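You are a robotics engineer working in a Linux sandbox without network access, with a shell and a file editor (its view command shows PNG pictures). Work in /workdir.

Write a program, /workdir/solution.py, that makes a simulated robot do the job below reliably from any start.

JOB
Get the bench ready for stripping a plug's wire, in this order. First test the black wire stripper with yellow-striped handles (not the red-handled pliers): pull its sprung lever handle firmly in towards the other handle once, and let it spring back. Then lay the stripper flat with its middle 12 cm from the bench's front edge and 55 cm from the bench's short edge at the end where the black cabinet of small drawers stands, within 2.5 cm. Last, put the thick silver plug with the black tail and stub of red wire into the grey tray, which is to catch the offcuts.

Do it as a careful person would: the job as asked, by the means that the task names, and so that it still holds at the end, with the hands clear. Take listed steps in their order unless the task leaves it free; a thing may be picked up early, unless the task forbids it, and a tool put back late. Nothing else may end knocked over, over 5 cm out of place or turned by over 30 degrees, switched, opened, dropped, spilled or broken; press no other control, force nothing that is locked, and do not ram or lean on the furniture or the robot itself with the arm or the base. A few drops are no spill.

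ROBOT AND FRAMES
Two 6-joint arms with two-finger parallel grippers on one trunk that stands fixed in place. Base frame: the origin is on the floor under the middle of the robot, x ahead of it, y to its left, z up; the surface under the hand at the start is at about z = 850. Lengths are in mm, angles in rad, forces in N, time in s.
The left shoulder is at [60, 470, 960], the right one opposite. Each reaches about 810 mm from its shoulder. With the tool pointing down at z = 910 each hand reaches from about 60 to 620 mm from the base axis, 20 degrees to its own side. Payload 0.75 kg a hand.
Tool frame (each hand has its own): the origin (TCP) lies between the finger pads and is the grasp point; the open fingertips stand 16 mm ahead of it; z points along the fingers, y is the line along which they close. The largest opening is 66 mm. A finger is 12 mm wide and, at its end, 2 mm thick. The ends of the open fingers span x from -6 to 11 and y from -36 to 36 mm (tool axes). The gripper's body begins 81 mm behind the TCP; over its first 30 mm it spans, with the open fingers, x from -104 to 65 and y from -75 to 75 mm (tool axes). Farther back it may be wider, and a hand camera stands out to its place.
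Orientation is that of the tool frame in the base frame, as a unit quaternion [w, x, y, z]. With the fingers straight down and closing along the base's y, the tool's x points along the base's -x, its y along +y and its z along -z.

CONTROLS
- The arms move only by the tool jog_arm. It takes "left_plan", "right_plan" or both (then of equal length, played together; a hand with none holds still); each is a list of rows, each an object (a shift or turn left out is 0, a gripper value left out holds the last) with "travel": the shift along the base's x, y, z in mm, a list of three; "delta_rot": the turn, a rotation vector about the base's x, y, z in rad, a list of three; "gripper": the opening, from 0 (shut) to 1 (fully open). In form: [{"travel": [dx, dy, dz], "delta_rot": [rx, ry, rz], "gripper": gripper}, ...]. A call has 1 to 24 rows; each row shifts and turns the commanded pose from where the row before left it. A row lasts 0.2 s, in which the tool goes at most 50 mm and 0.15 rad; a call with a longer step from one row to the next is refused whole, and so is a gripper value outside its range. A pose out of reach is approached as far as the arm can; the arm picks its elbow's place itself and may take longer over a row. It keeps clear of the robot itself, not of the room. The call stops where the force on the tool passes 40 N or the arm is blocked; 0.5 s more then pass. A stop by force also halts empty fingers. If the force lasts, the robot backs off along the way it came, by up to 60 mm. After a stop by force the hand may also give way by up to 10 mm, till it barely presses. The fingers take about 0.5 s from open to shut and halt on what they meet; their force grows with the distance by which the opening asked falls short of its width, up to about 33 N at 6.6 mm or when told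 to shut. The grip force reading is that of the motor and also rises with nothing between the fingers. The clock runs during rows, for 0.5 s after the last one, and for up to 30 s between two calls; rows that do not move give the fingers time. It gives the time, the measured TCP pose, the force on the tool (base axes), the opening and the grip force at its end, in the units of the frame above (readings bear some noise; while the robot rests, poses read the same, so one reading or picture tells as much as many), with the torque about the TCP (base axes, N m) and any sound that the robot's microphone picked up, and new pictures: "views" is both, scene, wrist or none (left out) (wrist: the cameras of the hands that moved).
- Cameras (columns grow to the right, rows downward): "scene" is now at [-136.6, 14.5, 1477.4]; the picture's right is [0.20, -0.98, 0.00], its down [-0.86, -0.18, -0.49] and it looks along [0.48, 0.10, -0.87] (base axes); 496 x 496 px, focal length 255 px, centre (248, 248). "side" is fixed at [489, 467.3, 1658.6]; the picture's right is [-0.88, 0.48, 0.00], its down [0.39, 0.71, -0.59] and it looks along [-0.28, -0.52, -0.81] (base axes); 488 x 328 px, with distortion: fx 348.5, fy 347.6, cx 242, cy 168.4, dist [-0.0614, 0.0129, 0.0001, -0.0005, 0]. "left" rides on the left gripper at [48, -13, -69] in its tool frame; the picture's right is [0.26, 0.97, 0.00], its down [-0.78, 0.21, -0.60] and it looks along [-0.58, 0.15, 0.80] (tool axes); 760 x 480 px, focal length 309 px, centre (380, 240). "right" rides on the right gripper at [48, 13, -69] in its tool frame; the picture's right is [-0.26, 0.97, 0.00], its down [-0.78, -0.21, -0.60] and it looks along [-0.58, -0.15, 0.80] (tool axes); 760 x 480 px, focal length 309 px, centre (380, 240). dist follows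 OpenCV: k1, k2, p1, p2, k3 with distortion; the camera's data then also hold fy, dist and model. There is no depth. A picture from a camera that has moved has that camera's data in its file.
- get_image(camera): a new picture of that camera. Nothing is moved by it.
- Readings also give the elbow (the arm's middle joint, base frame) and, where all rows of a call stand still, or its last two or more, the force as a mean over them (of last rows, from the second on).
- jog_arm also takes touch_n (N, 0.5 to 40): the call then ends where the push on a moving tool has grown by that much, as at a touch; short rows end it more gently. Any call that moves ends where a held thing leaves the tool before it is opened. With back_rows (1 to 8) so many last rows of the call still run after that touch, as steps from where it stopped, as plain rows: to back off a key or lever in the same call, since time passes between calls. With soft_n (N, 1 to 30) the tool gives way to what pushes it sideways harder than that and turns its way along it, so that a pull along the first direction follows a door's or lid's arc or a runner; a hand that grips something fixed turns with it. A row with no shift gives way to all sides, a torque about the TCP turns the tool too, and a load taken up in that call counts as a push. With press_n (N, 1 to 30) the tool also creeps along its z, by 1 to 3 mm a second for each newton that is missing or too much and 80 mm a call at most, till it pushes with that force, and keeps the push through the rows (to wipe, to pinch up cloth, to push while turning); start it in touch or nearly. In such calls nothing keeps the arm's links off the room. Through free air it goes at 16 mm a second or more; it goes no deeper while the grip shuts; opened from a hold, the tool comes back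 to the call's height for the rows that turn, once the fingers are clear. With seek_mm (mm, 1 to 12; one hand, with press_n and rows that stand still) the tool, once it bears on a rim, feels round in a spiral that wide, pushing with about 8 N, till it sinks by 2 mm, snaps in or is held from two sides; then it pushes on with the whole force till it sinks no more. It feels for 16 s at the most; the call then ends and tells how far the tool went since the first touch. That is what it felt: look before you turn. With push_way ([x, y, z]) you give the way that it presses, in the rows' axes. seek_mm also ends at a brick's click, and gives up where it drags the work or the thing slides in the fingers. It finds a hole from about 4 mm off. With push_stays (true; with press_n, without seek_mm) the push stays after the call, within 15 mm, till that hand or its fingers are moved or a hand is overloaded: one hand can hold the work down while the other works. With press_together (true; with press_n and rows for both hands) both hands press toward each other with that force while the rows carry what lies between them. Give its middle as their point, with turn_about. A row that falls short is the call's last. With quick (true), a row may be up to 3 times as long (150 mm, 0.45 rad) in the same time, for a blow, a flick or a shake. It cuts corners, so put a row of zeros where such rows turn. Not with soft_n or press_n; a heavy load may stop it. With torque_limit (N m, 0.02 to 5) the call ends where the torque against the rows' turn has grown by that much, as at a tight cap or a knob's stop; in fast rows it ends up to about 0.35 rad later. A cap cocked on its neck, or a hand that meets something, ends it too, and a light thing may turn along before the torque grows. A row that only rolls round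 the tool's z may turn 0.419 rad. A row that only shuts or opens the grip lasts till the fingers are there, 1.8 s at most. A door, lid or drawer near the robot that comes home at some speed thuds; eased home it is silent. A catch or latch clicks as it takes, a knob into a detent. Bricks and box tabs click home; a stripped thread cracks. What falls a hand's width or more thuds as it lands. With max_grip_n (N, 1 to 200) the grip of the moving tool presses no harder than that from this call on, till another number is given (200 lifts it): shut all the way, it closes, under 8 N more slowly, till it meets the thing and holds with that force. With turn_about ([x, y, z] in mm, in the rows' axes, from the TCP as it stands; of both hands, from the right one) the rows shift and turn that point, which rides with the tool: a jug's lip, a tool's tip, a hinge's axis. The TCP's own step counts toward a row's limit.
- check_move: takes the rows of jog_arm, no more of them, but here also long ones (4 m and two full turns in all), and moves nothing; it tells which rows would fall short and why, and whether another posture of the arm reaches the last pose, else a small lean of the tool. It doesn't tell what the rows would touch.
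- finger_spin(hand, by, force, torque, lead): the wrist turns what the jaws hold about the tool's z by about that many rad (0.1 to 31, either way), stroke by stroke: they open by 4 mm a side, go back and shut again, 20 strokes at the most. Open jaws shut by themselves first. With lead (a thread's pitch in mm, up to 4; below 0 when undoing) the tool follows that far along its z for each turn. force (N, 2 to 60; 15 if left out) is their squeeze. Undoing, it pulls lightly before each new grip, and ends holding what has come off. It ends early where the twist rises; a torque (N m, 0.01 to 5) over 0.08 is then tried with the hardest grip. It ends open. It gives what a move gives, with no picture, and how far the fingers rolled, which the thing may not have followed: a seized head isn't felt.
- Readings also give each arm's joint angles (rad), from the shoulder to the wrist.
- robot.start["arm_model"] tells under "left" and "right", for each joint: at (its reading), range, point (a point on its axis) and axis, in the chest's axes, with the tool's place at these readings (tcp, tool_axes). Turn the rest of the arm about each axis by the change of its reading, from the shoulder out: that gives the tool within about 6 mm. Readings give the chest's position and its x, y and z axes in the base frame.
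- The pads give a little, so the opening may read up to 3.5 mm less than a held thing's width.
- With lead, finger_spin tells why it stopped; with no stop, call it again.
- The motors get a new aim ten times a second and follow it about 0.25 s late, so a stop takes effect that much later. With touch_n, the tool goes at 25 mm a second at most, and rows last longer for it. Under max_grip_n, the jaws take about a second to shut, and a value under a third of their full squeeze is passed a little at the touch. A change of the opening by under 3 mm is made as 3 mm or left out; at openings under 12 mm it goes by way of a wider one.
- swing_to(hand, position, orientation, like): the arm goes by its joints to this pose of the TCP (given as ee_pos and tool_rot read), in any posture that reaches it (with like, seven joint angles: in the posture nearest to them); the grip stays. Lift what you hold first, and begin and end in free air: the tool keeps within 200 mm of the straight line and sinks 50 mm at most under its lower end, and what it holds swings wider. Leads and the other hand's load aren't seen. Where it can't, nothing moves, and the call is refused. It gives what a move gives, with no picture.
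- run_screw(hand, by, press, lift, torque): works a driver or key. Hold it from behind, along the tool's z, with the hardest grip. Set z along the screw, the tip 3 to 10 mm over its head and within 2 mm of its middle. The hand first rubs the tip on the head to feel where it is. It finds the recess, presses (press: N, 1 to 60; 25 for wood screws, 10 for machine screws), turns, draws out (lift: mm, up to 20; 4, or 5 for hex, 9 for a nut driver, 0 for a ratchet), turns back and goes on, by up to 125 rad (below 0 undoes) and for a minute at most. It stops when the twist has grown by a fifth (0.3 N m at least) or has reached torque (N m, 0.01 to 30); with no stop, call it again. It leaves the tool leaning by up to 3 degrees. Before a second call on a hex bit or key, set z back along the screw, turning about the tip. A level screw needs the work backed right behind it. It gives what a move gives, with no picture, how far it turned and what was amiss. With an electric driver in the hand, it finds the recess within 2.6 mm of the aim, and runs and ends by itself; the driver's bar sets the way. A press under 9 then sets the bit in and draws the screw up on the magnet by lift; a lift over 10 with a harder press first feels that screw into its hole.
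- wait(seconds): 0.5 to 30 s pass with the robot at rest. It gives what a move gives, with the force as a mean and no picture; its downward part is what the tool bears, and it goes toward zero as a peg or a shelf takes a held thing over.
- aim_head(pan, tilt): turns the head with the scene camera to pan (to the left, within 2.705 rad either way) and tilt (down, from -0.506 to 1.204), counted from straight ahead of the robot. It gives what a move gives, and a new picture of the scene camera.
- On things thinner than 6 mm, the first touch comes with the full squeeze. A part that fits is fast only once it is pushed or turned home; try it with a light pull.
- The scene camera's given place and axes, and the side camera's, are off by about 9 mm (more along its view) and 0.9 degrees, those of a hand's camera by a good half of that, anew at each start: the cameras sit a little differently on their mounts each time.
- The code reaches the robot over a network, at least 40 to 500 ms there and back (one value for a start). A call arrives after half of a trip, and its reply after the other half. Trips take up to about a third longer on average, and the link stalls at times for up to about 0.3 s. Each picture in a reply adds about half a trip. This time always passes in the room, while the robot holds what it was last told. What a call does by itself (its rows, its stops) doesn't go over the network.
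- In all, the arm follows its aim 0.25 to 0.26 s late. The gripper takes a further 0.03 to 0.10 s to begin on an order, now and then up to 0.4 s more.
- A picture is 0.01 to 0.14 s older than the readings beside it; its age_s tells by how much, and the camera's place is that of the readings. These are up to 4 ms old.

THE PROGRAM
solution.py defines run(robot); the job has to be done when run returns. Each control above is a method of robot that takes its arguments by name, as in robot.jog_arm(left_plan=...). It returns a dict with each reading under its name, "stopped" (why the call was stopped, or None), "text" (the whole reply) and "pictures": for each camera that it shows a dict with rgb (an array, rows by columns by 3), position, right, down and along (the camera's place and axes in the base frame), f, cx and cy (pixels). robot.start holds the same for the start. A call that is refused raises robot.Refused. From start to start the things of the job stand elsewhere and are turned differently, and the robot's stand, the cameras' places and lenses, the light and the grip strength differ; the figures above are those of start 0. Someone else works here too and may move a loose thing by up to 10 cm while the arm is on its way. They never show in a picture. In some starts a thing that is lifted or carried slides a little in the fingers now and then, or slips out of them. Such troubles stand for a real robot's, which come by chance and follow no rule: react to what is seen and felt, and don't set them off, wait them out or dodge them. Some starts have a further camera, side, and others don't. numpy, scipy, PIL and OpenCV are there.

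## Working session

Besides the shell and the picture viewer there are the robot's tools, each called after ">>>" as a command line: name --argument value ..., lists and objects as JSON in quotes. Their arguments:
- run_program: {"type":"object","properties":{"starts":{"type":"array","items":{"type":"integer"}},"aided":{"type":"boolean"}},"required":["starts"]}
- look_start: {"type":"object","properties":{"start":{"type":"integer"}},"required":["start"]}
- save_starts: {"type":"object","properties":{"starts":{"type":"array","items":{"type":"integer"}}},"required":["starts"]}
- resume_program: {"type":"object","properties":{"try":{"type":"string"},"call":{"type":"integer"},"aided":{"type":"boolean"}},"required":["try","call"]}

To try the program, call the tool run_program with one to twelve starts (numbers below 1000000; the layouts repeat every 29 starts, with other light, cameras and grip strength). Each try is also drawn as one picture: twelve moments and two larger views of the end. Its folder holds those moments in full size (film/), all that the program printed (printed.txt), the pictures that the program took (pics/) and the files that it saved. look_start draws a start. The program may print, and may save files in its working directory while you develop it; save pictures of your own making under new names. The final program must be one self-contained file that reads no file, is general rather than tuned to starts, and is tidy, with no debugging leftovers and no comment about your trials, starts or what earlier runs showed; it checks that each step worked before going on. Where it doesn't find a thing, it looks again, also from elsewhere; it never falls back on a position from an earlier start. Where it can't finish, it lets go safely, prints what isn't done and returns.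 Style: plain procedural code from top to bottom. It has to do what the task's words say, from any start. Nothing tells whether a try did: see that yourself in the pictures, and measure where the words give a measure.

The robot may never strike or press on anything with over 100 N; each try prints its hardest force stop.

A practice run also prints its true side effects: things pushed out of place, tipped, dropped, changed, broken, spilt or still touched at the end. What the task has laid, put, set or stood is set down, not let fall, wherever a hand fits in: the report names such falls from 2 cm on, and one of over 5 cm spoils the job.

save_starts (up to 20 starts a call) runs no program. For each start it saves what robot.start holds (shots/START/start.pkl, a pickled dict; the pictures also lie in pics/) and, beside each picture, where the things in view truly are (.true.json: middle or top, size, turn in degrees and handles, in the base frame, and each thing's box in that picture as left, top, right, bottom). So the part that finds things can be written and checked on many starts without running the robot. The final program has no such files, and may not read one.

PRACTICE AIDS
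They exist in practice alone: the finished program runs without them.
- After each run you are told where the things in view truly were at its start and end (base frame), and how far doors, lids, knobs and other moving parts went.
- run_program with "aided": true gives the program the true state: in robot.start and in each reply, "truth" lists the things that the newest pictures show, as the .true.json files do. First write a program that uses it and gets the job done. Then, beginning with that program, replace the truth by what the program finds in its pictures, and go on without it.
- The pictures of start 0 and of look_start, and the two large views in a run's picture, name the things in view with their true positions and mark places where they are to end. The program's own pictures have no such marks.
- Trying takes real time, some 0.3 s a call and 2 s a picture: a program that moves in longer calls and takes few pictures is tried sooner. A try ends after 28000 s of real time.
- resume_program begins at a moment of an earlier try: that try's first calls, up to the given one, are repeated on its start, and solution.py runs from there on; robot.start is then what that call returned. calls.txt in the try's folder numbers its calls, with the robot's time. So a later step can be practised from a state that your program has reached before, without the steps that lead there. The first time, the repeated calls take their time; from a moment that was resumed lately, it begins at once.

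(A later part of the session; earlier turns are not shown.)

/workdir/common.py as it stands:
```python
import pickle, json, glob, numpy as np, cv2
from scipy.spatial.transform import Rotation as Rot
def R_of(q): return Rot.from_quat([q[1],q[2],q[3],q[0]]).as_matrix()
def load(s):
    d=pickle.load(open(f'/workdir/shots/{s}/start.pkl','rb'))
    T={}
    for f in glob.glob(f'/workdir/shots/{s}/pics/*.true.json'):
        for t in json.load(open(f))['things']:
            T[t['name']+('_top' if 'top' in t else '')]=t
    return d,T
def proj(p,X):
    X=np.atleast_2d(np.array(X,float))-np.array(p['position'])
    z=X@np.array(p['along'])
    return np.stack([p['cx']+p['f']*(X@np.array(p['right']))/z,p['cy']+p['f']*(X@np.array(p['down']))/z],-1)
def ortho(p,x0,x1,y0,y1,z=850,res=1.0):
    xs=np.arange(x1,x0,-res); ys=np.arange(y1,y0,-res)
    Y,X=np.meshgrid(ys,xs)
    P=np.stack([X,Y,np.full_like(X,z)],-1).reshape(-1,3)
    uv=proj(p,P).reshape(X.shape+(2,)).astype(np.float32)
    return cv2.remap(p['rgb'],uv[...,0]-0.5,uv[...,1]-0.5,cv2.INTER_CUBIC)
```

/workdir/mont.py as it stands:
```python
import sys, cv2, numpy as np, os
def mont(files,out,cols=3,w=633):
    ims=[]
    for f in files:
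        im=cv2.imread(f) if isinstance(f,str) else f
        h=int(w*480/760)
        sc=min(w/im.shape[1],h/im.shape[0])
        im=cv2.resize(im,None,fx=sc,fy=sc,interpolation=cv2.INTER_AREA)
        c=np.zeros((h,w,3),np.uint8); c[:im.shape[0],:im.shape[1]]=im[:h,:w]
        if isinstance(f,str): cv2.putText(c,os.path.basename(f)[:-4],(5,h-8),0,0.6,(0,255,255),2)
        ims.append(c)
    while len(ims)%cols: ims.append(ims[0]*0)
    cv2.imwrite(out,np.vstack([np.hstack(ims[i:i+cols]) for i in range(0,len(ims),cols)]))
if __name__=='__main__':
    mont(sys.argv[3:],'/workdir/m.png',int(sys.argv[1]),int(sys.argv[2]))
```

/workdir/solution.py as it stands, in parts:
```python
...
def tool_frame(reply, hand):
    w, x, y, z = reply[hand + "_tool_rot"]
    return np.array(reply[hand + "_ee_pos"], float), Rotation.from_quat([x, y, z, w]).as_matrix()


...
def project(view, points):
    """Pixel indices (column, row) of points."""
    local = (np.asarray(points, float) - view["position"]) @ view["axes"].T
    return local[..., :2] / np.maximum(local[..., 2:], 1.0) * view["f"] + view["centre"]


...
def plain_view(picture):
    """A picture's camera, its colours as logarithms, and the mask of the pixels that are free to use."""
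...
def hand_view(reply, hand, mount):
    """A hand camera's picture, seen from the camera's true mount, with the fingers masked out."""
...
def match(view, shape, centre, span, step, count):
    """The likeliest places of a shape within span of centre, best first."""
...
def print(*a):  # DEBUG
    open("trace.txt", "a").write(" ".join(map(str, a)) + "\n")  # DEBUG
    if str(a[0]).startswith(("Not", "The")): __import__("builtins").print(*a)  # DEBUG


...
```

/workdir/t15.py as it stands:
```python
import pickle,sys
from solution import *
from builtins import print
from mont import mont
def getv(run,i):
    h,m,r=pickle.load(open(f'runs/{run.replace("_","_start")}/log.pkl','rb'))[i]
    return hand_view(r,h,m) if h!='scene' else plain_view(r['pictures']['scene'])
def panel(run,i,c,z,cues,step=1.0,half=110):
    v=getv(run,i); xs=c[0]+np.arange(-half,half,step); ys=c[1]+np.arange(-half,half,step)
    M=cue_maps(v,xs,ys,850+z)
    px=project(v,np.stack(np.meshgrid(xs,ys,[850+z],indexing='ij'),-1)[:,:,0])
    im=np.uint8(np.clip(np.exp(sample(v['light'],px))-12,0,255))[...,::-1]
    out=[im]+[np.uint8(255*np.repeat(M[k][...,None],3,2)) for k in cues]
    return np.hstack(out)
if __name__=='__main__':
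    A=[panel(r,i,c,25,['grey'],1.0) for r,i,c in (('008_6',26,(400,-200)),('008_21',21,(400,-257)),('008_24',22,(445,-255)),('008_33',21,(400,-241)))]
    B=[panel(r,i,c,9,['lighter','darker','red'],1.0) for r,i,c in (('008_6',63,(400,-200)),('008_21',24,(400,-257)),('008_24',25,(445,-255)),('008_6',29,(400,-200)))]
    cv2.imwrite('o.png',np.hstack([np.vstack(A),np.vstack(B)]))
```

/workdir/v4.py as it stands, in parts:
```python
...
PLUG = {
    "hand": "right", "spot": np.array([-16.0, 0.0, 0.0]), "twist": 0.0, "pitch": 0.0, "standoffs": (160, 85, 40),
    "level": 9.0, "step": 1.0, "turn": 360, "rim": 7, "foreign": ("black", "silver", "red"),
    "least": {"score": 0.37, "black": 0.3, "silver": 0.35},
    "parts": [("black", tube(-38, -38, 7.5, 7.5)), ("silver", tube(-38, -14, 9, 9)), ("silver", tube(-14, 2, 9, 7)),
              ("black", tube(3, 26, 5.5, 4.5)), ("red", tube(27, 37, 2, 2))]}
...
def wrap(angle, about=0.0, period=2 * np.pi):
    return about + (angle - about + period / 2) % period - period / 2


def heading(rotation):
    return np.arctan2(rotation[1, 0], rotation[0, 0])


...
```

>>> run_program --starts '[120,121,122,123,124,125,126,127,128]'

```text
start 120: the program ran to its end; ended at 190 s after 113 calls; force stops 0; side effects: none; picture: runs/012_start120/film.png
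truly, at the start (base frame, mm): wire stripper lever middle [380.0, 240.0, 857.0], turned to -0.0 degrees (shut 0.0, open 11.0); wire stripper middle [401.0, 232.0, 856.0], turned -90.0 degrees; workbench front strip top [360.0, -300.0, 850.0], turned -90.0 degrees; xlr plug middle [267.0, -111.0, 858.0], turned -138.0 degrees; grey scrap tray top [400.0, -250.0, 851.0], turned -90.0 degrees; grey scrap tray middle [400.0, -250.0, 862.0], turned -90.0 degrees; usb plug middle [579.0, -179.0, 854.0], turned 52.0 degrees; sprung tester contact middle [540.0, 255.0, 868.0], slid to -0.0 (shut 0.0, open 3.0); battery tester middle [560.0, 230.0, 861.0], turned -90.0 degrees; pliers arm middle [627.0, -62.0, 854.0], turned to -0.0 degrees (shut 0.0, open 30.0); mini usb plug middle [605.0, -263.0, 854.0], turned -16.0 degrees; usb lead middle [644.0, -140.0, 853.0]; small clear bag middle [647.0, -196.0, 850.0], its own corners [[614.0, -149.0, 850.0], [617.0, -245.0, 850.0], [679.0, -244.0, 850.0], [676.0, -148.0, 850.0]], 100% lying open; long-nose pliers middle [651.0, -46.0, 854.0], turned -90.0 degrees; sponge middle [550.0, 370.0, 866.0]; small jack plug middle [608.0, -334.0, 855.0], turned -97.0 degrees
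truly, at the end (base frame, mm): wire stripper lever middle [311.0, 44.0, 857.0], turned to -0.0 degrees (shut 0.0, open 11.0); wire stripper middle [333.0, 50.0, 856.0], turned -55.0 degrees; workbench front strip top [360.0, -300.0, 850.0], turned -90.0 degrees; xlr plug middle [402.0, -255.0, 860.0], turned -94.0 degrees; grey scrap tray top [397.0, -253.0, 851.0], turned -90.0 degrees; grey scrap tray middle [397.0, -253.0, 862.0], turned -90.0 degrees; sponge middle [550.0, 370.0, 866.0]; new brass piezo disc middle [505.0, -630.0, 850.0], turned -90.0 degrees; small jack plug middle [608.0, -334.0, 855.0], turned -97.0 degrees; battery tester middle [560.0, 230.0, 861.0], turned -90.0 degrees; mini usb plug middle [605.0, -263.0, 854.0], turned -16.0 degrees; white battery cell middle [665.0, 442.0, 859.0], turned 0.0 degrees; purple battery cell middle [665.0, 472.0, 859.0], turned 0.0 degrees; blue parts tray middle [665.0, 460.0, 861.0], turned -90.0 degrees; green battery cell middle [665.0, 502.0, 859.0], turned 0.0 degrees; brass tip cleaner middle [525.0, -760.0, 859.0], turned -90.0 degrees
truly, parts that move: wire stripper lever turns from 0 (shut) to 11 (open) degrees: -0 at the start, -0 to 11 on the way, -0 at the end; sprung tester contact slides from 0 (shut) to 3 (open) mm: -0 at the start, -0 to -0 on the way, -0 at the end; pliers arm turns from 0 (shut) to 30 (open) degrees: -0 at the start, -0 to -0 on the way, -0 at the end; recorder record key slides from 0 (shut) to 1 (open) mm: -0 at the start, -0 to -0 on the way, -0 at the end; recorder power key slides from 0 (shut) to 1 (open) mm: -0 at the start, -0 to -0 on the way, -0 at the end; recorder file key slides from 0 (shut) to 1 (open) mm: -0 at the start, -0 to -0 on the way, -0 at the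 end; recorder gain minus key slides from 0 (shut) to 1 (open) mm: -0 at the start, -0 to -0 on the way, -0 at the end; recorder mark key slides from 0 (shut) to 1 (open) mm: -0 at the start, -0 to -0 on the way, -0 at the end

start 121: the program ran to its end; ended at 213 s after 125 calls; force stops 0; side effects: none; picture: runs/012_start121/film.png
truly, at the start (base frame, mm): wire stripper lever middle [357.0, 246.0, 857.0], turned to -0.0 degrees (shut 0.0, open 11.0); wire stripper middle [378.0, 238.0, 856.0], turned -90.0 degrees; workbench front strip top [360.0, -300.0, 850.0], turned -90.0 degrees; xlr plug middle [496.0, -94.0, 858.0], turned -62.0 degrees; grey scrap tray top [400.0, -250.0, 851.0], turned -90.0 degrees; sprung tester contact middle [540.0, 255.0, 868.0], slid to -0.0 (shut 0.0, open 3.0); grey scrap tray middle [400.0, -250.0, 862.0], turned -90.0 degrees; battery tester middle [560.0, 230.0, 861.0], turned -90.0 degrees; sponge middle [550.0, 370.0, 866.0]; usb plug middle [579.0, -179.0, 854.0], turned 52.0 degrees; pliers arm middle [627.0, -62.0, 854.0], turned to -0.0 degrees (shut 0.0, open 30.0); usb lead middle [644.0, -140.0, 853.0]; long-nose pliers middle [651.0, -46.0, 854.0], turned -90.0 degrees; mini usb plug middle [605.0, -263.0, 854.0], turned -16.0 degrees; small clear bag middle [647.0, -196.0, 850.0], its own corners [[614.0, -149.0, 850.0], [617.0, -245.0, 850.0], [679.0, -244.0, 850.0], [676.0, -148.0, 850.0]], 100% lying open; soldering iron middle [661.0, -65.0, 871.0], turned 137.0 degrees
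truly, at the end (base frame, mm): wire stripper lever middle [322.0, 49.0, 857.0], turned to -0.0 degrees (shut 0.0, open 11.0); wire stripper middle [344.0, 51.0, 856.0], turned -63.0 degrees; workbench front strip top [360.0, -300.0, 850.0], turned -90.0 degrees; xlr plug middle [394.0, -250.0, 860.0], turned -92.0 degrees; grey scrap tray top [400.0, -250.0, 851.0], turned -90.0 degrees; grey scrap tray middle [400.0, -250.0, 862.0], turned -90.0 degrees; sponge middle [550.0, 370.0, 866.0]; new brass piezo disc middle [505.0, -630.0, 850.0], turned -90.0 degrees; sprung tester contact middle [540.0, 255.0, 868.0], slid to -0.0 (shut 0.0, open 3.0); small jack plug middle [608.0, -334.0, 855.0], turned -97.0 degrees; battery tester middle [560.0, 230.0, 861.0], turned -90.0 degrees; mini usb plug middle [605.0, -263.0, 854.0], turned -16.0 degrees; blue parts tray middle [665.0, 460.0, 861.0], turned -90.0 degrees; brass tip cleaner middle [525.0, -760.0, 859.0], turned -90.0 degrees; usb plug middle [579.0, -179.0, 854.0], turned 52.0 degrees; tip cleaner tray middle [525.0, -760.0, 854.0], turned -90.0 degrees
truly, parts that move: wire stripper lever turns from 0 (shut) to 11 (open) degrees: -0 at the start, -0 to 11 on the way, -0 at the end; sprung tester contact slides from 0 (shut) to 3 (open) mm: -0 at the start, -0 to -0 on the way, -0 at the end; pliers arm turns from 0 (shut) to 30 (open) degrees: -0 at the start, -0 to -0 on the way, -0 at the end; recorder record key slides from 0 (shut) to 1 (open) mm: -0 at the start, -0 to -0 on the way, -0 at the end; recorder power key slides from 0 (shut) to 1 (open) mm: -0 at the start, -0 to -0 on the way, -0 at the end; recorder file key slides from 0 (shut) to 1 (open) mm: -0 at the start, -0 to -0 on the way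, -0 at the end; recorder gain minus key slides from 0 (shut) to 1 (open) mm: -0 at the start, -0 to -0 on the way, -0 at the end; recorder stop key slides from 0 (shut) to 1 (open) mm: -0 at the start, -0 to -0 on the way, -0 at the end

start 122: the program ran to its end; ended at 149 s after 104 calls; force stops 0; side effects: none; picture: runs/012_start122/film.png
truly, at the start (base frame, mm): wire stripper lever middle [416.0, 321.0, 857.0], turned to -0.0 degrees (shut 0.0, open 11.0); wire stripper middle [437.0, 313.0, 856.0], turned -90.0 degrees; workbench front strip top [360.0, -250.0, 850.0], turned -90.0 degrees; xlr plug middle [345.0, -32.0, 858.0], turned -53.0 degrees; grey scrap tray top [400.0, -200.0, 851.0], turned -90.0 degrees; grey scrap tray middle [400.0, -200.0, 862.0], turned -90.0 degrees; sprung tester contact middle [540.0, 305.0, 868.0], slid to -0.0 (shut 0.0, open 3.0); battery tester middle [560.0, 280.0, 861.0], turned -90.0 degrees; sponge middle [550.0, 420.0, 866.0]; usb plug middle [579.0, -129.0, 854.0], turned 52.0 degrees; pliers arm middle [627.0, -12.0, 854.0], turned to -0.0 degrees (shut 0.0, open 30.0); mini usb plug middle [605.0, -213.0, 854.0], turned -16.0 degrees; usb lead middle [644.0, -90.0, 853.0]; long-nose pliers middle [651.0, 4.0, 854.0], turned -90.0 degrees; small clear bag middle [647.0, -146.0, 850.0], its own corners [[614.0, -99.0, 850.0], [617.0, -195.0, 850.0], [679.0, -194.0, 850.0], [676.0, -98.0, 850.0]], 100% lying open; small jack plug middle [608.0, -284.0, 855.0], turned -97.0 degrees
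truly, at the end (base frame, mm): wire stripper lever middle [314.0, 96.0, 857.0], turned to -0.0 degrees (shut 0.0, open 11.0); wire stripper middle [336.0, 99.0, 856.0], turned -62.0 degrees; workbench front strip top [360.0, -250.0, 850.0], turned -90.0 degrees; xlr plug middle [395.0, -204.0, 860.0], turned -91.0 degrees; grey scrap tray top [392.0, -202.0, 851.0], turned -90.0 degrees; sponge middle [550.0, 420.0, 866.0]; new brass piezo disc middle [505.0, -580.0, 850.0], turned -90.0 degrees; sprung tester contact middle [540.0, 305.0, 868.0], slid to -0.0 (shut 0.0, open 3.0); grey scrap tray middle [392.0, -202.0, 862.0], turned -90.0 degrees; battery tester middle [560.0, 280.0, 861.0], turned -90.0 degrees; brass tip cleaner middle [525.0, -710.0, 859.0], turned -90.0 degrees; tip cleaner tray middle [525.0, -710.0, 854.0], turned -90.0 degrees; small jack plug middle [608.0, -284.0, 855.0], turned -97.0 degrees; white battery cell middle [665.0, 492.0, 859.0], turned 0.0 degrees; blue parts tray middle [665.0, 510.0, 861.0], turned -90.0 degrees; purple battery cell middle [665.0, 522.0, 859.0], turned 0.0 degrees
truly, parts that move: wire stripper lever turns from 0 (shut) to 11 (open) degrees: -0 at the start, -0 to 11 on the way, -0 at the end; sprung tester contact slides from 0 (shut) to 3 (open) mm: -0 at the start, -0 to -0 on the way, -0 at the end; pliers arm turns from 0 (shut) to 30 (open) degrees: -0 at the start, -0 to -0 on the way, -0 at the end; recorder power key slides from 0 (shut) to 1 (open) mm: -0 at the start, -0 to -0 on the way, -0 at the end; recorder file key slides from 0 (shut) to 1 (open) mm: -0 at the start, -0 to -0 on the way, -0 at the end; recorder gain minus key slides from 0 (shut) to 1 (open) mm: -0 at the start, -0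 to -0 on the way, -0 at the end; recorder mark key slides from 0 (shut) to 1 (open) mm: -0 at the start, -0 to -0 on the way, -0 at the end; recorder record key slides from 0 (shut) to 1 (open) mm: -0 at the start, -0 to -0 on the way, -0 at the end

start 123: the program ran to its end; ended at 150 s after 108 calls; force stops 0; side effects: none; picture: runs/012_start123/film.png
truly, at the start (base frame, mm): wire stripper lever middle [409.0, 248.0, 857.0], turned to -0.0 degrees (shut 0.0, open 11.0); wire stripper middle [430.0, 240.0, 856.0], turned -90.0 degrees; workbench front strip top [360.0, -300.0, 850.0], turned -90.0 degrees; xlr plug middle [501.0, -80.0, 858.0], turned 3.0 degrees; grey scrap tray top [400.0, -250.0, 851.0], turned -90.0 degrees; grey scrap tray middle [400.0, -250.0, 862.0], turned -90.0 degrees; sprung tester contact middle [540.0, 255.0, 868.0], slid to -0.0 (shut 0.0, open 3.0); battery tester middle [560.0, 230.0, 861.0], turned -90.0 degrees; usb plug middle [579.0, -179.0, 854.0], turned 52.0 degrees; sponge middle [550.0, 370.0, 866.0]; pliers arm middle [627.0, -62.0, 854.0], turned to -0.0 degrees (shut 0.0, open 30.0); usb lead middle [644.0, -140.0, 853.0]; mini usb plug middle [605.0, -263.0, 854.0], turned -16.0 degrees; long-nose pliers middle [651.0, -46.0, 854.0], turned -90.0 degrees; small clear bag middle [647.0, -197.0, 850.0], its own corners [[614.0, -149.0, 850.0], [617.0, -245.0, 850.0], [679.0, -244.0, 850.0], [676.0, -148.0, 850.0]], 100% lying open
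truly, at the end (base frame, mm): wire stripper lever middle [314.0, 44.0, 857.0], turned to -0.0 degrees (shut 0.0, open 11.0); wire stripper middle [337.0, 46.0, 856.0], turned -63.0 degrees; workbench front strip top [360.0, -300.0, 850.0], turned -90.0 degrees; xlr plug middle [401.0, -246.0, 860.0], turned 90.0 degrees; grey scrap tray top [400.0, -250.0, 851.0], turned -90.0 degrees; grey scrap tray middle [400.0, -250.0, 862.0], turned -90.0 degrees; sponge middle [550.0, 370.0, 866.0]; new brass piezo disc middle [505.0, -630.0, 850.0], turned -90.0 degrees; small jack plug middle [608.0, -334.0, 855.0], turned -97.0 degrees; battery tester middle [560.0, 230.0, 861.0], turned -90.0 degrees; mini usb plug middle [605.0, -263.0, 854.0], turned -16.0 degrees; white battery cell middle [665.0, 442.0, 859.0], turned 0.0 degrees; purple battery cell middle [665.0, 472.0, 859.0], turned 0.0 degrees; blue parts tray middle [665.0, 460.0, 861.0], turned -90.0 degrees; green battery cell middle [665.0, 502.0, 859.0], turned 0.0 degrees; brass tip cleaner middle [525.0, -760.0, 859.0], turned -90.0 degrees
truly, parts that move: wire stripper lever turns from 0 (shut) to 11 (open) degrees: -0 at the start, -0 to 11 on the way, -0 at the end; sprung tester contact slides from 0 (shut) to 3 (open) mm: -0 at the start, -0 to -0 on the way, -0 at the end; pliers arm turns from 0 (shut) to 30 (open) degrees: -0 at the start, -0 to -0 on the way, -0 at the end; recorder record key slides from 0 (shut) to 1 (open) mm: -0 at the start, -0 to -0 on the way, -0 at the end; recorder power key slides from 0 (shut) to 1 (open) mm: -0 at the start, -0 to -0 on the way, -0 at the end; recorder file key slides from 0 (shut) to 1 (open) mm: -0 at the start, -0 to -0 on the way, -0 at the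 end; recorder gain minus key slides from 0 (shut) to 1 (open) mm: -0 at the start, -0 to -0 on the way, -0 at the end; recorder mark key slides from 0 (shut) to 1 (open) mm: -0 at the start, -0 to -0 on the way, -0 at the end

start 124: the program ran to its end; ended at 197 s after 114 calls; force stops 0; side effects: none; picture: runs/012_start124/film.png
truly, at the start (base frame, mm): wire stripper lever middle [397.0, 269.0, 857.0], turned to -0.0 degrees (shut 0.0, open 11.0); wire stripper middle [418.0, 261.0, 856.0], turned -90.0 degrees; workbench front strip top [410.0, -300.0, 850.0], turned -90.0 degrees; xlr plug middle [523.0, 8.0, 858.0], turned 137.0 degrees; grey scrap tray top [450.0, -250.0, 851.0], turned -90.0 degrees; grey scrap tray middle [450.0, -250.0, 862.0], turned -90.0 degrees; sprung tester contact middle [590.0, 255.0, 868.0], slid to -0.0 (shut 0.0, open 3.0); usb plug middle [629.0, -179.0, 854.0], turned 52.0 degrees; battery tester middle [610.0, 230.0, 861.0], turned -90.0 degrees; sponge middle [600.0, 370.0, 866.0]; pliers arm middle [677.0, -62.0, 854.0], turned to -0.0 degrees (shut 0.0, open 30.0); mini usb plug middle [655.0, -263.0, 854.0], turned -16.0 degrees; usb lead middle [694.0, -140.0, 853.0]; long-nose pliers middle [701.0, -46.0, 854.0], turned -90.0 degrees; small clear bag middle [697.0, -196.0, 850.0], its own corners [[664.0, -149.0, 850.0], [667.0, -245.0, 850.0], [729.0, -244.0, 850.0], [726.0, -148.0, 850.0]], 100% lying open; small jack plug middle [658.0, -334.0, 855.0], turned -97.0 degrees
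truly, at the end (base frame, mm): wire stripper lever middle [369.0, 51.0, 857.0], turned to -0.0 degrees (shut 0.0, open 11.0); wire stripper middle [392.0, 55.0, 856.0], turned -60.0 degrees; workbench front strip top [410.0, -300.0, 850.0], turned -90.0 degrees; xlr plug middle [452.0, -259.0, 860.0], turned -109.0 degrees; grey scrap tray top [451.0, -250.0, 851.0], turned -90.0 degrees; grey scrap tray middle [451.0, -250.0, 862.0], turned -90.0 degrees; sponge middle [600.0, 370.0, 866.0]; new brass piezo disc middle [555.0, -630.0, 850.0], turned -90.0 degrees; small jack plug middle [658.0, -334.0, 855.0], turned -97.0 degrees; battery tester middle [610.0, 230.0, 861.0], turned -90.0 degrees; mini usb plug middle [655.0, -263.0, 854.0], turned -16.0 degrees
truly, parts that move: wire stripper lever turns from 0 (shut) to 11 (open) degrees: -0 at the start, -0 to 11 on the way, -0 at the end; sprung tester contact slides from 0 (shut) to 3 (open) mm: -0 at the start, -0 to -0 on the way, -0 at the end; pliers arm turns from 0 (shut) to 30 (open) degrees: -0 at the start, -0 to -0 on the way, -0 at the end; recorder record key slides from 0 (shut) to 1 (open) mm: -0 at the start, -0 to -0 on the way, -0 at the end; recorder power key slides from 0 (shut) to 1 (open) mm: -0 at the start, -0 to -0 on the way, -0 at the end; recorder file key slides from 0 (shut) to 1 (open) mm: -0 at the start, -0 to -0 on the way, -0 at the end; recorder gain minus key slides from 0 (shut) to 1 (open) mm: -0 at the start, -0 to -0 on the way, -0 at the end; recorder mark key slides from 0 (shut) to 1 (open) mm: -0 at the start, -0 to -0 on the way, -0 at the end

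start 125: the program ran to its end; ended at 157 s after 104 calls; force stops 0; side effects: none; picture: runs/012_start125/film.png
truly, at the start (base frame, mm): wire stripper lever middle [344.0, 251.0, 857.0], turned to -0.0 degrees (shut 0.0, open 11.0); wire stripper middle [365.0, 243.0, 856.0], turned -90.0 degrees; workbench front strip top [360.0, -300.0, 850.0], turned -90.0 degrees; xlr plug middle [407.0, -62.0, 858.0], turned 5.0 degrees; grey scrap tray top [400.0, -250.0, 851.0], turned -90.0 degrees; grey scrap tray middle [400.0, -250.0, 862.0], turned -90.0 degrees; sprung tester contact middle [540.0, 255.0, 868.0], slid to -0.0 (shut 0.0, open 3.0); battery tester middle [560.0, 230.0, 861.0], turned -90.0 degrees; sponge middle [550.0, 370.0, 866.0]; usb plug middle [579.0, -179.0, 854.0], turned 52.0 degrees; pliers arm middle [627.0, -62.0, 854.0], turned to -0.0 degrees (shut 0.0, open 30.0); usb lead middle [644.0, -140.0, 853.0]; long-nose pliers middle [651.0, -46.0, 854.0], turned -90.0 degrees; mini usb plug middle [605.0, -263.0, 854.0], turned -16.0 degrees; small clear bag middle [647.0, -196.0, 850.0], its own corners [[614.0, -149.0, 850.0], [617.0, -245.0, 850.0], [679.0, -244.0, 850.0], [676.0, -148.0, 850.0]], 100% lying open
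truly, at the end (base frame, mm): wire stripper lever middle [320.0, 47.0, 857.0], turned to -0.0 degrees (shut 0.0, open 11.0); wire stripper middle [342.0, 50.0, 856.0], turned -64.0 degrees; workbench front strip top [360.0, -300.0, 850.0], turned -90.0 degrees; xlr plug middle [407.0, -247.0, 860.0], turned 98.0 degrees; grey scrap tray top [400.0, -249.0, 851.0], turned -90.0 degrees; grey scrap tray middle [400.0, -249.0, 862.0], turned -90.0 degrees; sponge middle [550.0, 370.0, 866.0]; new brass piezo disc middle [505.0, -630.0, 850.0], turned -90.0 degrees; small jack plug middle [608.0, -334.0, 855.0], turned -97.0 degrees; battery tester middle [560.0, 230.0, 861.0], turned -90.0 degrees; mini usb plug middle [605.0, -263.0, 854.0], turned -16.0 degrees; white battery cell middle [665.0, 442.0, 859.0], turned 0.0 degrees; purple battery cell middle [665.0, 472.0, 859.0], turned 0.0 degrees; blue parts tray middle [665.0, 460.0, 861.0], turned -90.0 degrees; brass tip cleaner middle [525.0, -760.0, 859.0], turned -90.0 degrees; usb plug middle [579.0, -179.0, 854.0], turned 52.0 degrees
truly, parts that move: wire stripper lever turns from 0 (shut) to 11 (open) degrees: -0 at the start, -0 to 11 on the way, -0 at the end; sprung tester contact slides from 0 (shut) to 3 (open) mm: -0 at the start, -0 to -0 on the way, -0 at the end; pliers arm turns from 0 (shut) to 30 (open) degrees: -0 at the start, -0 to -0 on the way, -0 at the end; recorder record key slides from 0 (shut) to 1 (open) mm: -0 at the start, -0 to -0 on the way, -0 at the end; recorder power key slides from 0 (shut) to 1 (open) mm: -0 at the start, -0 to -0 on the way, -0 at the end; recorder file key slides from 0 (shut) to 1 (open) mm: -0 at the start, -0 to -0 on the way, -0 at the end; recorder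 gain minus key slides from 0 (shut) to 1 (open) mm: -0 at the start, -0 to -0 on the way, -0 at the end; recorder mark key slides from 0 (shut) to 1 (open) mm: -0 at the start, -0 to -0 on the way, -0 at the end

start 126: the program ran to its end; ended at 157 s after 103 calls; force stops 0; side effects: none; picture: runs/012_start126/film.png
truly, at the start (base frame, mm): wire stripper lever middle [344.0, 247.0, 857.0], turned to -0.0 degrees (shut 0.0, open 11.0); wire stripper middle [365.0, 239.0, 856.0], turned -90.0 degrees; workbench front strip top [360.0, -300.0, 850.0], turned -90.0 degrees; xlr plug middle [283.0, -118.0, 858.0], turned 93.0 degrees; grey scrap tray top [400.0, -250.0, 851.0], turned -90.0 degrees; grey scrap tray middle [400.0, -250.0, 862.0], turned -90.0 degrees; sprung tester contact middle [540.0, 255.0, 868.0], slid to -0.0 (shut 0.0, open 3.0); battery tester middle [560.0, 230.0, 861.0], turned -90.0 degrees; usb plug middle [579.0, -179.0, 854.0], turned 52.0 degrees; sponge middle [550.0, 370.0, 866.0]; pliers arm middle [627.0, -62.0, 854.0], turned to -0.0 degrees (shut 0.0, open 30.0); usb lead middle [644.0, -140.0, 853.0]; long-nose pliers middle [651.0, -46.0, 854.0], turned -90.0 degrees; mini usb plug middle [605.0, -263.0, 854.0], turned -16.0 degrees; small clear bag middle [647.0, -197.0, 850.0], its own corners [[614.0, -149.0, 850.0], [617.0, -245.0, 850.0], [679.0, -244.0, 850.0], [676.0, -148.0, 850.0]], 100% lying open; soldering iron middle [661.0, -65.0, 871.0], turned 137.0 degrees
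truly, at the end (base frame, mm): wire stripper lever middle [314.0, 44.0, 857.0], turned to -0.0 degrees (shut 0.0, open 11.0); wire stripper middle [336.0, 49.0, 856.0], turned -59.0 degrees; workbench front strip top [360.0, -300.0, 850.0], turned -90.0 degrees; xlr plug middle [403.0, -247.0, 860.0], turned 88.0 degrees; grey scrap tray top [400.0, -250.0, 851.0], turned -90.0 degrees; grey scrap tray middle [400.0, -250.0, 862.0], turned -90.0 degrees; sponge middle [550.0, 370.0, 866.0]; new brass piezo disc middle [505.0, -630.0, 850.0], turned -90.0 degrees; sprung tester contact middle [540.0, 255.0, 868.0], slid to -0.0 (shut 0.0, open 3.0); small jack plug middle [608.0, -334.0, 855.0], turned -97.0 degrees; battery tester middle [560.0, 230.0, 861.0], turned -90.0 degrees; mini usb plug middle [605.0, -263.0, 854.0], turned -16.0 degrees; white battery cell middle [665.0, 442.0, 859.0], turned 0.0 degrees; purple battery cell middle [665.0, 472.0, 859.0], turned 0.0 degrees; blue parts tray middle [665.0, 460.0, 861.0], turned -90.0 degrees; green battery cell middle [665.0, 502.0, 859.0], turned 0.0 degrees
truly, parts that move: wire stripper lever turns from 0 (shut) to 11 (open) degrees: -0 at the start, -0 to 11 on the way, -0 at the end; sprung tester contact slides from 0 (shut) to 3 (open) mm: -0 at the start, -0 to -0 on the way, -0 at the end; pliers arm turns from 0 (shut) to 30 (open) degrees: -0 at the start, -0 to -0 on the way, -0 at the end; recorder power key slides from 0 (shut) to 1 (open) mm: -0 at the start, -0 to -0 on the way, -0 at the end; recorder file key slides from 0 (shut) to 1 (open) mm: -0 at the start, -0 to -0 on the way, -0 at the end; recorder gain minus key slides from 0 (shut) to 1 (open) mm: -0 at the start, -0 to -0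 on the way, -0 at the end; recorder mark key slides from 0 (shut) to 1 (open) mm: -0 at the start, -0 to -0 on the way, -0 at the end; recorder stop key slides from 0 (shut) to 1 (open) mm: -0 at the start, -0 to -0 on the way, -0 at the end

start 127: the program ran to its end; ended at 192 s after 105 calls; force stops 0; side effects: none; picture: runs/012_start127/film.png
truly, at the start (base frame, mm): wire stripper lever middle [320.0, 199.0, 857.0], turned to -0.0 degrees (shut 0.0, open 11.0); wire stripper middle [341.0, 191.0, 856.0], turned -90.0 degrees; workbench front strip top [360.0, -350.0, 850.0], turned -90.0 degrees; xlr plug middle [294.0, -270.0, 858.0], turned -102.0 degrees; grey scrap tray top [400.0, -300.0, 851.0], turned -90.0 degrees; grey scrap tray middle [400.0, -300.0, 862.0], turned -90.0 degrees; sprung tester contact middle [540.0, 205.0, 868.0], slid to -0.0 (shut 0.0, open 3.0); battery tester middle [560.0, 180.0, 861.0], turned -90.0 degrees; usb plug middle [579.0, -229.0, 854.0], turned 52.0 degrees; sponge middle [550.0, 320.0, 866.0]; pliers arm middle [627.0, -112.0, 854.0], turned to -0.0 degrees (shut 0.0, open 30.0); usb lead middle [644.0, -190.0, 853.0]; mini usb plug middle [605.0, -313.0, 854.0], turned -16.0 degrees; long-nose pliers middle [651.0, -96.0, 854.0], turned -90.0 degrees; small clear bag middle [647.0, -247.0, 850.0], its own corners [[614.0, -199.0, 850.0], [617.0, -295.0, 850.0], [679.0, -294.0, 850.0], [676.0, -198.0, 850.0]], 100% lying open; soldering iron middle [661.0, -115.0, 871.0], turned 137.0 degrees
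truly, at the end (base frame, mm): wire stripper lever middle [327.0, -4.0, 857.0], turned to -0.0 degrees (shut 0.0, open 11.0); wire stripper middle [350.0, 0.0, 856.0], turned -60.0 degrees; workbench front strip top [360.0, -350.0, 850.0], turned -90.0 degrees; xlr plug middle [402.0, -305.0, 860.0], turned -93.0 degrees; grey scrap tray top [400.0, -300.0, 851.0], turned -90.0 degrees; grey scrap tray middle [400.0, -300.0, 862.0], turned -90.0 degrees; sponge middle [550.0, 320.0, 866.0]; small jack plug middle [608.0, -384.0, 855.0], turned -97.0 degrees; new brass piezo disc middle [505.0, -680.0, 850.0], turned -90.0 degrees; sprung tester contact middle [540.0, 205.0, 868.0], slid to -0.0 (shut 0.0, open 3.0); mini usb plug middle [605.0, -313.0, 854.0], turned -16.0 degrees; usb plug middle [579.0, -229.0, 854.0], turned 52.0 degrees; purple battery cell middle [665.0, 422.0, 859.0], turned 0.0 degrees; white battery cell middle [665.0, 392.0, 859.0], turned 0.0 degrees; blue parts tray middle [665.0, 410.0, 861.0], turned -90.0 degrees; battery tester middle [560.0, 180.0, 861.0], turned -90.0 degrees
truly, parts that move: wire stripper lever turns from 0 (shut) to 11 (open) degrees: -0 at the start, -0 to 11 on the way, -0 at the end; sprung tester contact slides from 0 (shut) to 3 (open) mm: -0 at the start, -0 to -0 on the way, -0 at the end; pliers arm turns from 0 (shut) to 30 (open) degrees: -0 at the start, -0 to -0 on the way, -0 at the end; recorder record key slides from 0 (shut) to 1 (open) mm: -0 at the start, -0 to -0 on the way, -0 at the end; recorder power key slides from 0 (shut) to 1 (open) mm: -0 at the start, -0 to -0 on the way, -0 at the end; recorder file key slides from 0 (shut) to 1 (open) mm: -0 at the start, -0 to -0 on the way,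 -0 at the end; recorder gain minus key slides from 0 (shut) to 1 (open) mm: -0 at the start, -0 to -0 on the way, -0 at the end; recorder mark key slides from 0 (shut) to 1 (open) mm: -0 at the start, -0 to -0 on the way, -0 at the end

start 128: the program ran to its end; ended at 218 s after 142 calls; force stops 0; side effects: none; picture: runs/012_start128/film.png
truly, at the start (base frame, mm): wire stripper lever middle [450.0, 205.0, 857.0], turned to -0.0 degrees (shut 0.0, open 11.0); wire stripper middle [471.0, 197.0, 856.0], turned -90.0 degrees; workbench front strip top [410.0, -350.0, 850.0], turned -90.0 degrees; xlr plug middle [519.0, -125.0, 858.0], turned 168.0 degrees; grey scrap tray top [450.0, -300.0, 851.0], turned -90.0 degrees; grey scrap tray middle [450.0, -300.0, 862.0], turned -90.0 degrees; usb plug middle [629.0, -229.0, 854.0], turned 52.0 degrees; pliers arm middle [677.0, -112.0, 854.0], turned to -0.0 degrees (shut 0.0, open 30.0); usb lead middle [694.0, -190.0, 853.0]; mini usb plug middle [655.0, -313.0, 854.0], turned -16.0 degrees; long-nose pliers middle [701.0, -96.0, 854.0], turned -90.0 degrees; sprung tester contact middle [590.0, 205.0, 868.0], slid to -0.0 (shut 0.0, open 3.0); small clear bag middle [697.0, -246.0, 850.0], its own corners [[664.0, -199.0, 850.0], [667.0, -295.0, 850.0], [729.0, -294.0, 850.0], [726.0, -198.0, 850.0]], 100% lying open; soldering iron middle [711.0, -115.0, 871.0], turned 137.0 degrees; battery tester middle [610.0, 180.0, 861.0], turned -90.0 degrees
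truly, at the end (base frame, mm): wire stripper lever middle [368.0, -10.0, 857.0], turned to -0.0 degrees (shut 0.0, open 11.0); wire stripper middle [390.0, -7.0, 856.0], turned -63.0 degrees; workbench front strip top [410.0, -350.0, 850.0], turned -90.0 degrees; xlr plug middle [456.0, -295.0, 860.0], turned -92.0 degrees; grey scrap tray top [446.0, -302.0, 851.0], turned -90.0 degrees; grey scrap tray middle [446.0, -302.0, 862.0], turned -90.0 degrees; sponge middle [600.0, 320.0, 866.0]; new brass piezo disc middle [555.0, -680.0, 850.0], turned -90.0 degrees; small jack plug middle [658.0, -384.0, 855.0], turned -97.0 degrees; mini usb plug middle [655.0, -313.0, 854.0], turned -16.0 degrees; usb plug middle [629.0, -229.0, 854.0], turned 52.0 degrees
truly, parts that move: wire stripper lever turns from 0 (shut) to 11 (open) degrees: -0 at the start, -0 to 11 on the way, -0 at the end; pliers arm turns from 0 (shut) to 30 (open) degrees: -0 at the start, -0 to -0 on the way, -0 at the end; sprung tester contact slides from 0 (shut) to 3 (open) mm: -0 at the start, -0 to -0 on the way, -0 at the end; recorder record key slides from 0 (shut) to 1 (open) mm: -0 at the start, -0 to -0 on the way, -0 at the end; recorder stop key slides from 0 (shut) to 1 (open) mm: -0 at the start, -0 to -0 on the way, -0 at the end; recorder power key slides from 0 (shut) to 1 (open) mm: -0 at the start, -0 to -0 on the way, -0 at the end; recorder file key slides from 0 (shut) to 1 (open) mm: -0 at the start, -0 to -0 on the way, -0 at the end; recorder gain minus key slides from 0 (shut) to 1 (open) mm: -0 at the start, -0 to -0 on the way, -0 at the end
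```

```bash
cd /workdir && python sm.py 012 | cut -c1-200; cat > mkset.py <<'E'
import pickle,glob,re,numpy as np
from common import load
import solution as S
from builtins import print
out=[]
for d in sorted(glob.glob('runs/00[789]_start*')+glob.glob('runs/01*_start*')):
    try: L=pickle.load(open(d+'/log.pkl','rb'))
    except Exception as e: continue
    s=int(d.split('start')[1]); T=load(s%29)[1]
    if 'xlr plug' not in T: print('no truth',d); continue
    p=T['xlr plug']; c=np.array(p['centre']); yaw=p['yaw']
    tr=open(d+'/trace.txt').read().splitlines()
    last=len(L); n=-1
    for l in tr:
        m=re.match(r'  (look|scene) (\d+)',l)
        if m: n=int(m.group(2))
        m=re.match(r'r t.* o(\S+) g(\d+)',l)
        if m and float(m.group(1))<45: last=n; break
    for i,(h,m,r) in enumerate(L[:last+1]):
        if h=='left': continue
        v=S.hand_view(r,h,m) if h!='scene' else S.plain_view(r['pictures']['scene'])
        px=S.project(v,c); H,W=v['free'].shape
        if not(10<px[0]<W-10 and 10<px[1]<H-10) or v['free'][int(px[1]),int(px[0])]<1: continue
        dist=np.linalg.norm(v['position']-c)
        if h=='right' and np.linalg.norm((np.array(r['right_ee_pos'])+S.tool_frame(r,'right')[1][:,2]*(r['right_ee_pos'][2]-860)/-S.tool_frame(r,'right')[1][2,2]-c)[:2])>130: continue
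        keep={k:r[k] for k in r if k.startswith('right_')}; keep['pictures']={h:r['pictures'][h]}
        out.append(dict(run=d[5:],i=i,h=h,m=m,r=keep,c=c,yaw=yaw,dist=dist,front=T['workbench front strip_top']['top'][0]-140))
pickle.dump(out,open('plugset.pkl','wb'))
print(len(out),sum(o['h']=='scene' for o in out))
E
python mkset.py
```

```text
== runs/012_start120 OK
  shifts ['[ -8 -194 0 ]', '[ 9 -4 0 ]', '[ 8 -1 0 ]'] ends ['ends [[33.0, -5.0], [-31.0, -9.0]] 0.88 0.77'] scenes 4 looks 27
   l wmax 537 Fmax 21 held z (35, 13) sq ['47.5/33']
   r wmax 480 Fmax 19 held z (44, 13) sq []
   fits [0.47, 0.92, 0.92, 0.92]
== runs/012_start121 OK
  shifts ['[ -36 -190 0 ]', '[ 31 -139 0 ]', '[-2 -6 0 ]', '[-2 -5 0 ]'] ends ['ends [[35.0, 7.0], [-29.0, 3.0]] 0.89 0.69'] scenes 4 looks 32
   l wmax 538 Fmax 22 held z (34, 11) sq ['47.3/33']
   r wmax 551 Fmax 21 held z (47, 14) sq []
   fits [0.25, 0.75, 0.86, 0.86]
== runs/012_start122 OK
  shifts ['[ -97 -214 0 ]', '[ 6 -3 0 ]', '[ 7 -2 0 ]'] ends ['ends [[34.0, -1.0], [-30.0, -5.0]] 0.87 0.83'] scenes 4 looks 23
   l wmax 527 Fmax 20 held z (30, 11) sq ['47.4/33']
   r wmax 546 Fmax 21 held z (48, 13) sq []
   fits [0.81, 0.89, 0.97, 1.0]
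== runs/012_start123 OK
  shifts ['[ -90 -193 0 ]', '[ 4 -0 0 ]', '[ 5 -0 0 ]'] ends ['ends [[-33.0, 0.0], [31.0, 0.0]] 0.87 0.77'] scenes 4 looks 23
   l wmax 537 Fmax 23 held z (31, 12) sq ['47.4/32']
   r wmax 552 Fmax 20 held z (46, 14) sq []
   fits [0.69, 0.89, 0.89, 0.94]
== runs/012_start124 OK
  shifts ['[ 15 -298 0 ]', '[ 0 -9 0 ]', '[ 2 -11 0 ]'] ends ['ends [[25.0, -12.0], [-37.0, 1.0]] 0.68 0.76'] scenes 4 looks 27
   l wmax 544 Fmax 20 held z (32, 12) sq ['47.4/32']
   r wmax 559 Fmax 26 held z (50, 15) sq []
   fits [0.56, 0.72, 0.75, 0.78]
== runs/012_start125 OK
  shifts ['[ -21 -193 0 ]', '[ 0 -3 0 ]', '[ 0 -4 0 ]'] ends ['ends [[-33.0, -11.0], [30.0, -2.0]] 0.68 0.74'] scenes 4 looks 23
   l wmax 536 Fmax 19 held z (36, 10) sq ['47.3/33']
   r wmax 539 Fmax 23 held z (46, 14) sq []
   fits [0.81, 0.89, 0.89, 0.89]
== runs/012_start126 OK
  shifts ['[ -23 -189 0 ]', '[ 6 -2 0 ]', '[ 6 -0 0 ]'] ends ['ends [[-35.0, -2.0], [29.0, -2.0]] 0.91 0.66'] scenes 4 looks 23
   l wmax 535 Fmax 18 held z (32, 11) sq ['47.6/28']
   r wmax 483 Fmax 17 held z (43, 13) sq []
   fits [0.89, 0.94, 0.94, 1.0]
== runs/012_start127 OK
  shifts ['[ 1 -195 0 ]', '[-7 -4 0 ]', '[-6 -6 0 ]'] ends ['ends [[32.0, -5.0], [-32.0, -5.0]] 0.68 0.91'] scenes 4 looks 23
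   l wmax 560 Fmax 23 held z (34, 12) sq ['47.5/33']
   r wmax 461 Fmax 14 held z (46, 12) sq []
   fits [0.92, 1.0, 1.0, 1.0]
== runs/012_start128 OK
  shifts ['[ -82 -200 0 ]', '[13 3 0 ]', '[1 2 0 ]', '[1 4 0 ]'] ends ['ends [[42.0, -9.0], [-22.0, -13.0]] 0.67 0.91'] scenes 4 looks 28
   l wmax 572 Fmax 27 held z (32, 25) sq ['46.9/32']
   r wmax 551 Fmax 26 held z (49, 14) sq []
   fits [0.69, 0.86, 0.89, 0.94]
353 183
```

```bash
cd /workdir && cat > ev.py <<'E'
import pickle,sys,importlib,numpy as np,cv2
from multiprocessing import Pool
S=importlib.import_module(sys.argv[1])
from builtins import print
cv2.setNumThreads(1)
D=pickle.load(open('plugset.pkl','rb'))
def one(k):
    o=D[k]
    if o['h']=='right':
        v=S.hand_view(o['r'],'right',o['m']); F=S.match(v,S.PLUG,o['c'],130,1.0,4)
    else:
        v=S.plain_view(o['r']['pictures']['scene']); F=S.match(v,S.PLUG,(o['front']+190,0),(200,520),2.5,4)
    good=[f for f in F if np.linalg.norm((f['origin']-o['c'])[:2])<(32 if o['h']=='right' else 45)]
    bad=[f for f in F if np.linalg.norm((f['origin']-o['c'])[:2])>55]
    g=good[0] if good else None
    return k,g,bad
if __name__=='__main__':
    kind=sys.argv[2]
    ks=[k for k,o in enumerate(D) if o['h']==kind]
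    if kind=='scene':
        seen=set(); ks2=[]
        for k in ks[::-1]:
            if D[k]['run'] not in seen: seen.add(D[k]['run']); ks2.append(k)
        ks=ks2
    with Pool(2) as p: R=p.map(one,ks)
    pickle.dump(R,open(f'ev_{sys.argv[1]}_{kind}.pkl','wb'))
    f=lambda g: None if g is None else [round(g[k],2) for k in list(g)[2:]]
    R.sort(key=lambda r:-1 if r[1] is None else r[1]['score'])
    print('n',len(R),'pct',np.percentile([0 if r[1] is None else r[1]['score'] for r in R],[0,2,5,10,25,50]).round(2))
    for k,g,bad in R[:int(sys.argv[3])]:
        o=D[k]; print(o['run'],o['i'],round(o['dist']),f(g),None if g is None else round(np.degrees(S.wrap(S.heading(g['rotation'])-np.radians(o['yaw'])))),'bad',f(bad[0]) if bad else None)
    B=sorted([(b['score'],k,b) for k,g,bad in R for b in bad],key=lambda t:-t[0])
    print('bad:')
    for s,k,b in B[:6]: print(D[k]['run'],D[k]['i'],b['origin'][:2].round(),f(b))
    print('bad with black,silver>0.2:')
    for s,k,b in [t for t in B if min(t[2]['black'],t[2]['silver'])>0.2][:6]: print(D[k]['run'],D[k]['i'],b['origin'][:2].round(),f(b))
    if kind=='scene': print('first',sum(g is not None and (not bad or g['score']>bad[0]['score']) for k,g,bad in R))
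    else: print('yaw err',np.percentile([abs(np.degrees(S.wrap(S.heading(g['rotation'])-np.radians(D[k]['yaw'])))) for k,g,b in R if g],[50,90,99,100]).round(1),'pass',sum(g is not None and all(g[q]>l for q,l in S.PLUG['least'].items()) for k,g,b in R))
E
time python ev.py v4 right 32; time python ev.py v4 scene 8
```

```text
n 170 pct [0.   0.1  0.31 0.37 0.51 0.63]
011_start111 23 223 None None bad [0.36, 0.35, 0.82, -0.1]
011_start111 26 160 None None bad [0.44, 0.64, 0.8, -0.12]
011_start111 44 162 None None bad [0.43, 0.65, 0.8, -0.14]
011_start111 57 222 None None bad [0.38, 0.4, 0.81, -0.08]
011_start111 41 204 [0.25, 0.17, 0.35, 0.23] 4 bad [0.38, 0.45, 0.81, -0.13]
011_start111 21 209 [0.26, 0.23, 0.33, 0.24] 4 bad [0.4, 0.49, 0.83, -0.14]
011_start111 59 223 [0.27, 0.27, 0.3, 0.26] 8 bad [0.34, 0.36, 0.82, -0.15]
011_start111 30 208 [0.31, 0.33, 0.18, 0.41] 8 bad [0.4, 0.48, 0.81, -0.11]
011_start111 32 222 [0.31, 0.34, -0.05, 0.63] 4 bad [0.38, 0.42, 0.82, -0.1]
011_start111 55 222 [0.31, 0.22, 0.46, 0.25] 8 bad [0.35, 0.36, 0.82, -0.14]
011_start115 21 254 [0.32, 0.45, -0.0, 0.53] 3 bad [0.16, 0.62, -0.22, 0.08]
011_start111 36 287 [0.33, 0.37, 0.24, 0.4] 4 bad [0.27, 0.05, 0.81, -0.07]
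011_start115 20 301 [0.35, 0.49, -0.0, 0.57] 3 bad [0.14, 0.57, -0.24, 0.1]
011_start111 27 285 [0.36, 0.37, 0.34, 0.38] 4 bad [0.26, 0.06, 0.82, -0.1]
011_start111 35 159 [0.36, 0.3, 0.25, 0.55] 4 bad [0.44, 0.64, 0.78, -0.11]
011_start111 25 219 [0.37, 0.38, 0.18, 0.54] 4 bad [0.42, 0.48, 0.79, -0.02]
011_start111 53 205 [0.37, 0.31, 0.26, 0.54] 4 bad [0.4, 0.51, 0.8, -0.12]
011_start111 45 287 [0.37, 0.38, 0.35, 0.39] 4 bad [0.27, 0.05, 0.84, -0.08]
011_start111 40 282 [0.37, 0.47, 0.15, 0.51] 8 bad [0.3, 0.18, 0.81, -0.08]
011_start111 20 289 [0.38, 0.35, 0.45, 0.36] 4 bad [0.27, 0.11, 0.82, -0.11]
011_start111 56 270 [0.4, 0.4, 0.38, 0.42] 4 bad [0.31, 0.18, 0.83, -0.09]
011_start111 58 271 [0.41, 0.4, 0.4, 0.42] 4 bad [0.31, 0.19, 0.82, -0.09]
011_start111 42 267 [0.41, 0.35, 0.43, 0.45] 4 bad [0.32, 0.24, 0.82, -0.09]
011_start111 22 270 [0.41, 0.4, 0.4, 0.44] 4 bad [0.32, 0.2, 0.83, -0.08]
011_start111 54 271 [0.42, 0.39, 0.45, 0.43] 4 bad [0.32, 0.23, 0.82, -0.08]
007_start24 23 163 [0.43, 0.66, -0.0, 0.62] 0 bad [0.42, 0.53, 0.79, -0.07]
011_start111 31 271 [0.43, 0.38, 0.48, 0.43] 4 bad [0.32, 0.19, 0.83, -0.07]
009_start24 20 170 [0.44, 0.67, -0.01, 0.66] 0 bad [0.41, 0.53, 0.79, -0.1]
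008_start24 21 167 [0.44, 0.4, 0.41, 0.51] 4 bad [0.43, 0.67, 0.76, -0.15]
011_start111 43 224 [0.45, 0.46, 0.19, 0.68] 4 bad [0.4, 0.41, 0.78, 0.0]
011_start111 34 223 [0.45, 0.43, 0.24, 0.67] 4 bad [0.4, 0.42, 0.77, -0.0]
011_start111 29 288 [0.45, 0.36, 0.52, 0.45] 4 bad [0.3, 0.19, 0.82, -0.1]
bad:
012_start121 29 [625. -16.] [0.5, 0.69, 0.76, 0.06]
011_start117 28 [ 414. -197.] [0.46, 0.69, -0.09, 0.76]
011_start111 26 [652. -17.] [0.44, 0.64, 0.8, -0.12]
011_start111 35 [652. -17.] [0.44, 0.64, 0.78, -0.11]
011_start111 44 [651. -17.] [0.43, 0.65, 0.8, -0.14]
012_start123 19 [623. -17.] [0.43, 0.59, 0.79, -0.09]
bad with black,silver>0.2:
011_start117 28 [ 414. -197.] [0.46, 0.69, -0.09, 0.76]
012_start126 19 [ 387. -197.] [0.4, 0.45, -0.05, 0.81]
009_start15 19 [ 437. -251.] [0.4, 0.58, -0.13, 0.76]
011_start117 28 [ 393. -197.] [0.39, 0.76, -0.11, 0.53]
009_start15 19 [ 457. -253.] [0.38, 0.44, -0.11, 0.82]
011_start116 19 [ 400. -194.] [0.38, 0.7, -0.21, 0.65]
yaw err [3. 6. 8. 8.] pass 152
n 45 pct [0.2  0.21 0.22 0.23 0.29 0.33]
011_start114 17 783 [0.2, 0.17, -0.01, 0.43] -1 bad [0.18, 0.0, 0.0, 0.55]
011_start118 31 757 [0.21, 0.13, 0.05, 0.46] 4 bad [0.2, 0.66, -0.23, 0.17]
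012_start125 17 829 [0.22, 0.16, -0.01, 0.53] 3 bad [0.17, -0.11, 0.72, -0.11]
012_start122 17 789 [0.22, 0.24, 0.1, 0.33] 1 bad [0.2, -0.07, 0.74, -0.05]
009_start9 27 829 [0.23, 0.16, -0.02, 0.55] 3 bad [0.19, -0.09, 0.7, -0.03]
011_start119 17 773 [0.24, 0.04, -0.03, 0.7] -1 bad [0.19, -0.0, -0.0, 0.58]
010_start106 17 811 [0.25, 0.16, -0.01, 0.58] -2 bad [0.21, -0.0, -0.0, 0.63]
012_start121 26 892 [0.25, -0.01, 0.15, 0.6] 2 bad [0.17, -0.11, 0.73, -0.11]
bad:
009_start24 17 [385. 102.] [0.27, -0.04, 0.68, 0.16]
009_start15 18 [ 435. -102.] [0.26, -0.03, 0.84, -0.03]
012_start126 17 [ 532. -440.] [0.26, -0.02, 0.71, 0.1]
010_start109 17 [ 525. -388.] [0.26, -0.02, 0.81, -0.0]
011_start116 17 [338.  12.] [0.26, 0.71, -0.07, 0.13]
010_start104 22 [390.  22.] [0.25, 0.7, -0.18, 0.22]
bad with black,silver>0.2:
010_start104 22 [390.  22.] [0.25, 0.7, -0.18, 0.22]
008_start11 26 [230. 172.] [0.2, 0.64, -0.23, 0.2]
007_start14 17 [310.  62.] [0.15, 0.57, -0.31, 0.21]
012_start122 17 [610. 418.] [0.11, 0.26, -0.38, 0.46]
first 45
real	1m1.869s
user	1m54.891s
sys	0m1.609s

real	0m12.756s
user	0m22.211s
sys	0m0.570s
```

```bash
cd /workdir && cat > t22.py <<'E'
from t15 import *
rows=[panel(r,i,c,9,['black','silver','red','grey'],0.8,half=100) for r,i,c in (('011_117',28,(414,-197)),('012_126',19,(387,-197)),('009_15',19,(437,-251)),('011_115',21,(404,-196)))]
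cv2.imwrite('o.png',np.vstack(rows))
E
python t22.py
```

```text
(no output)
```

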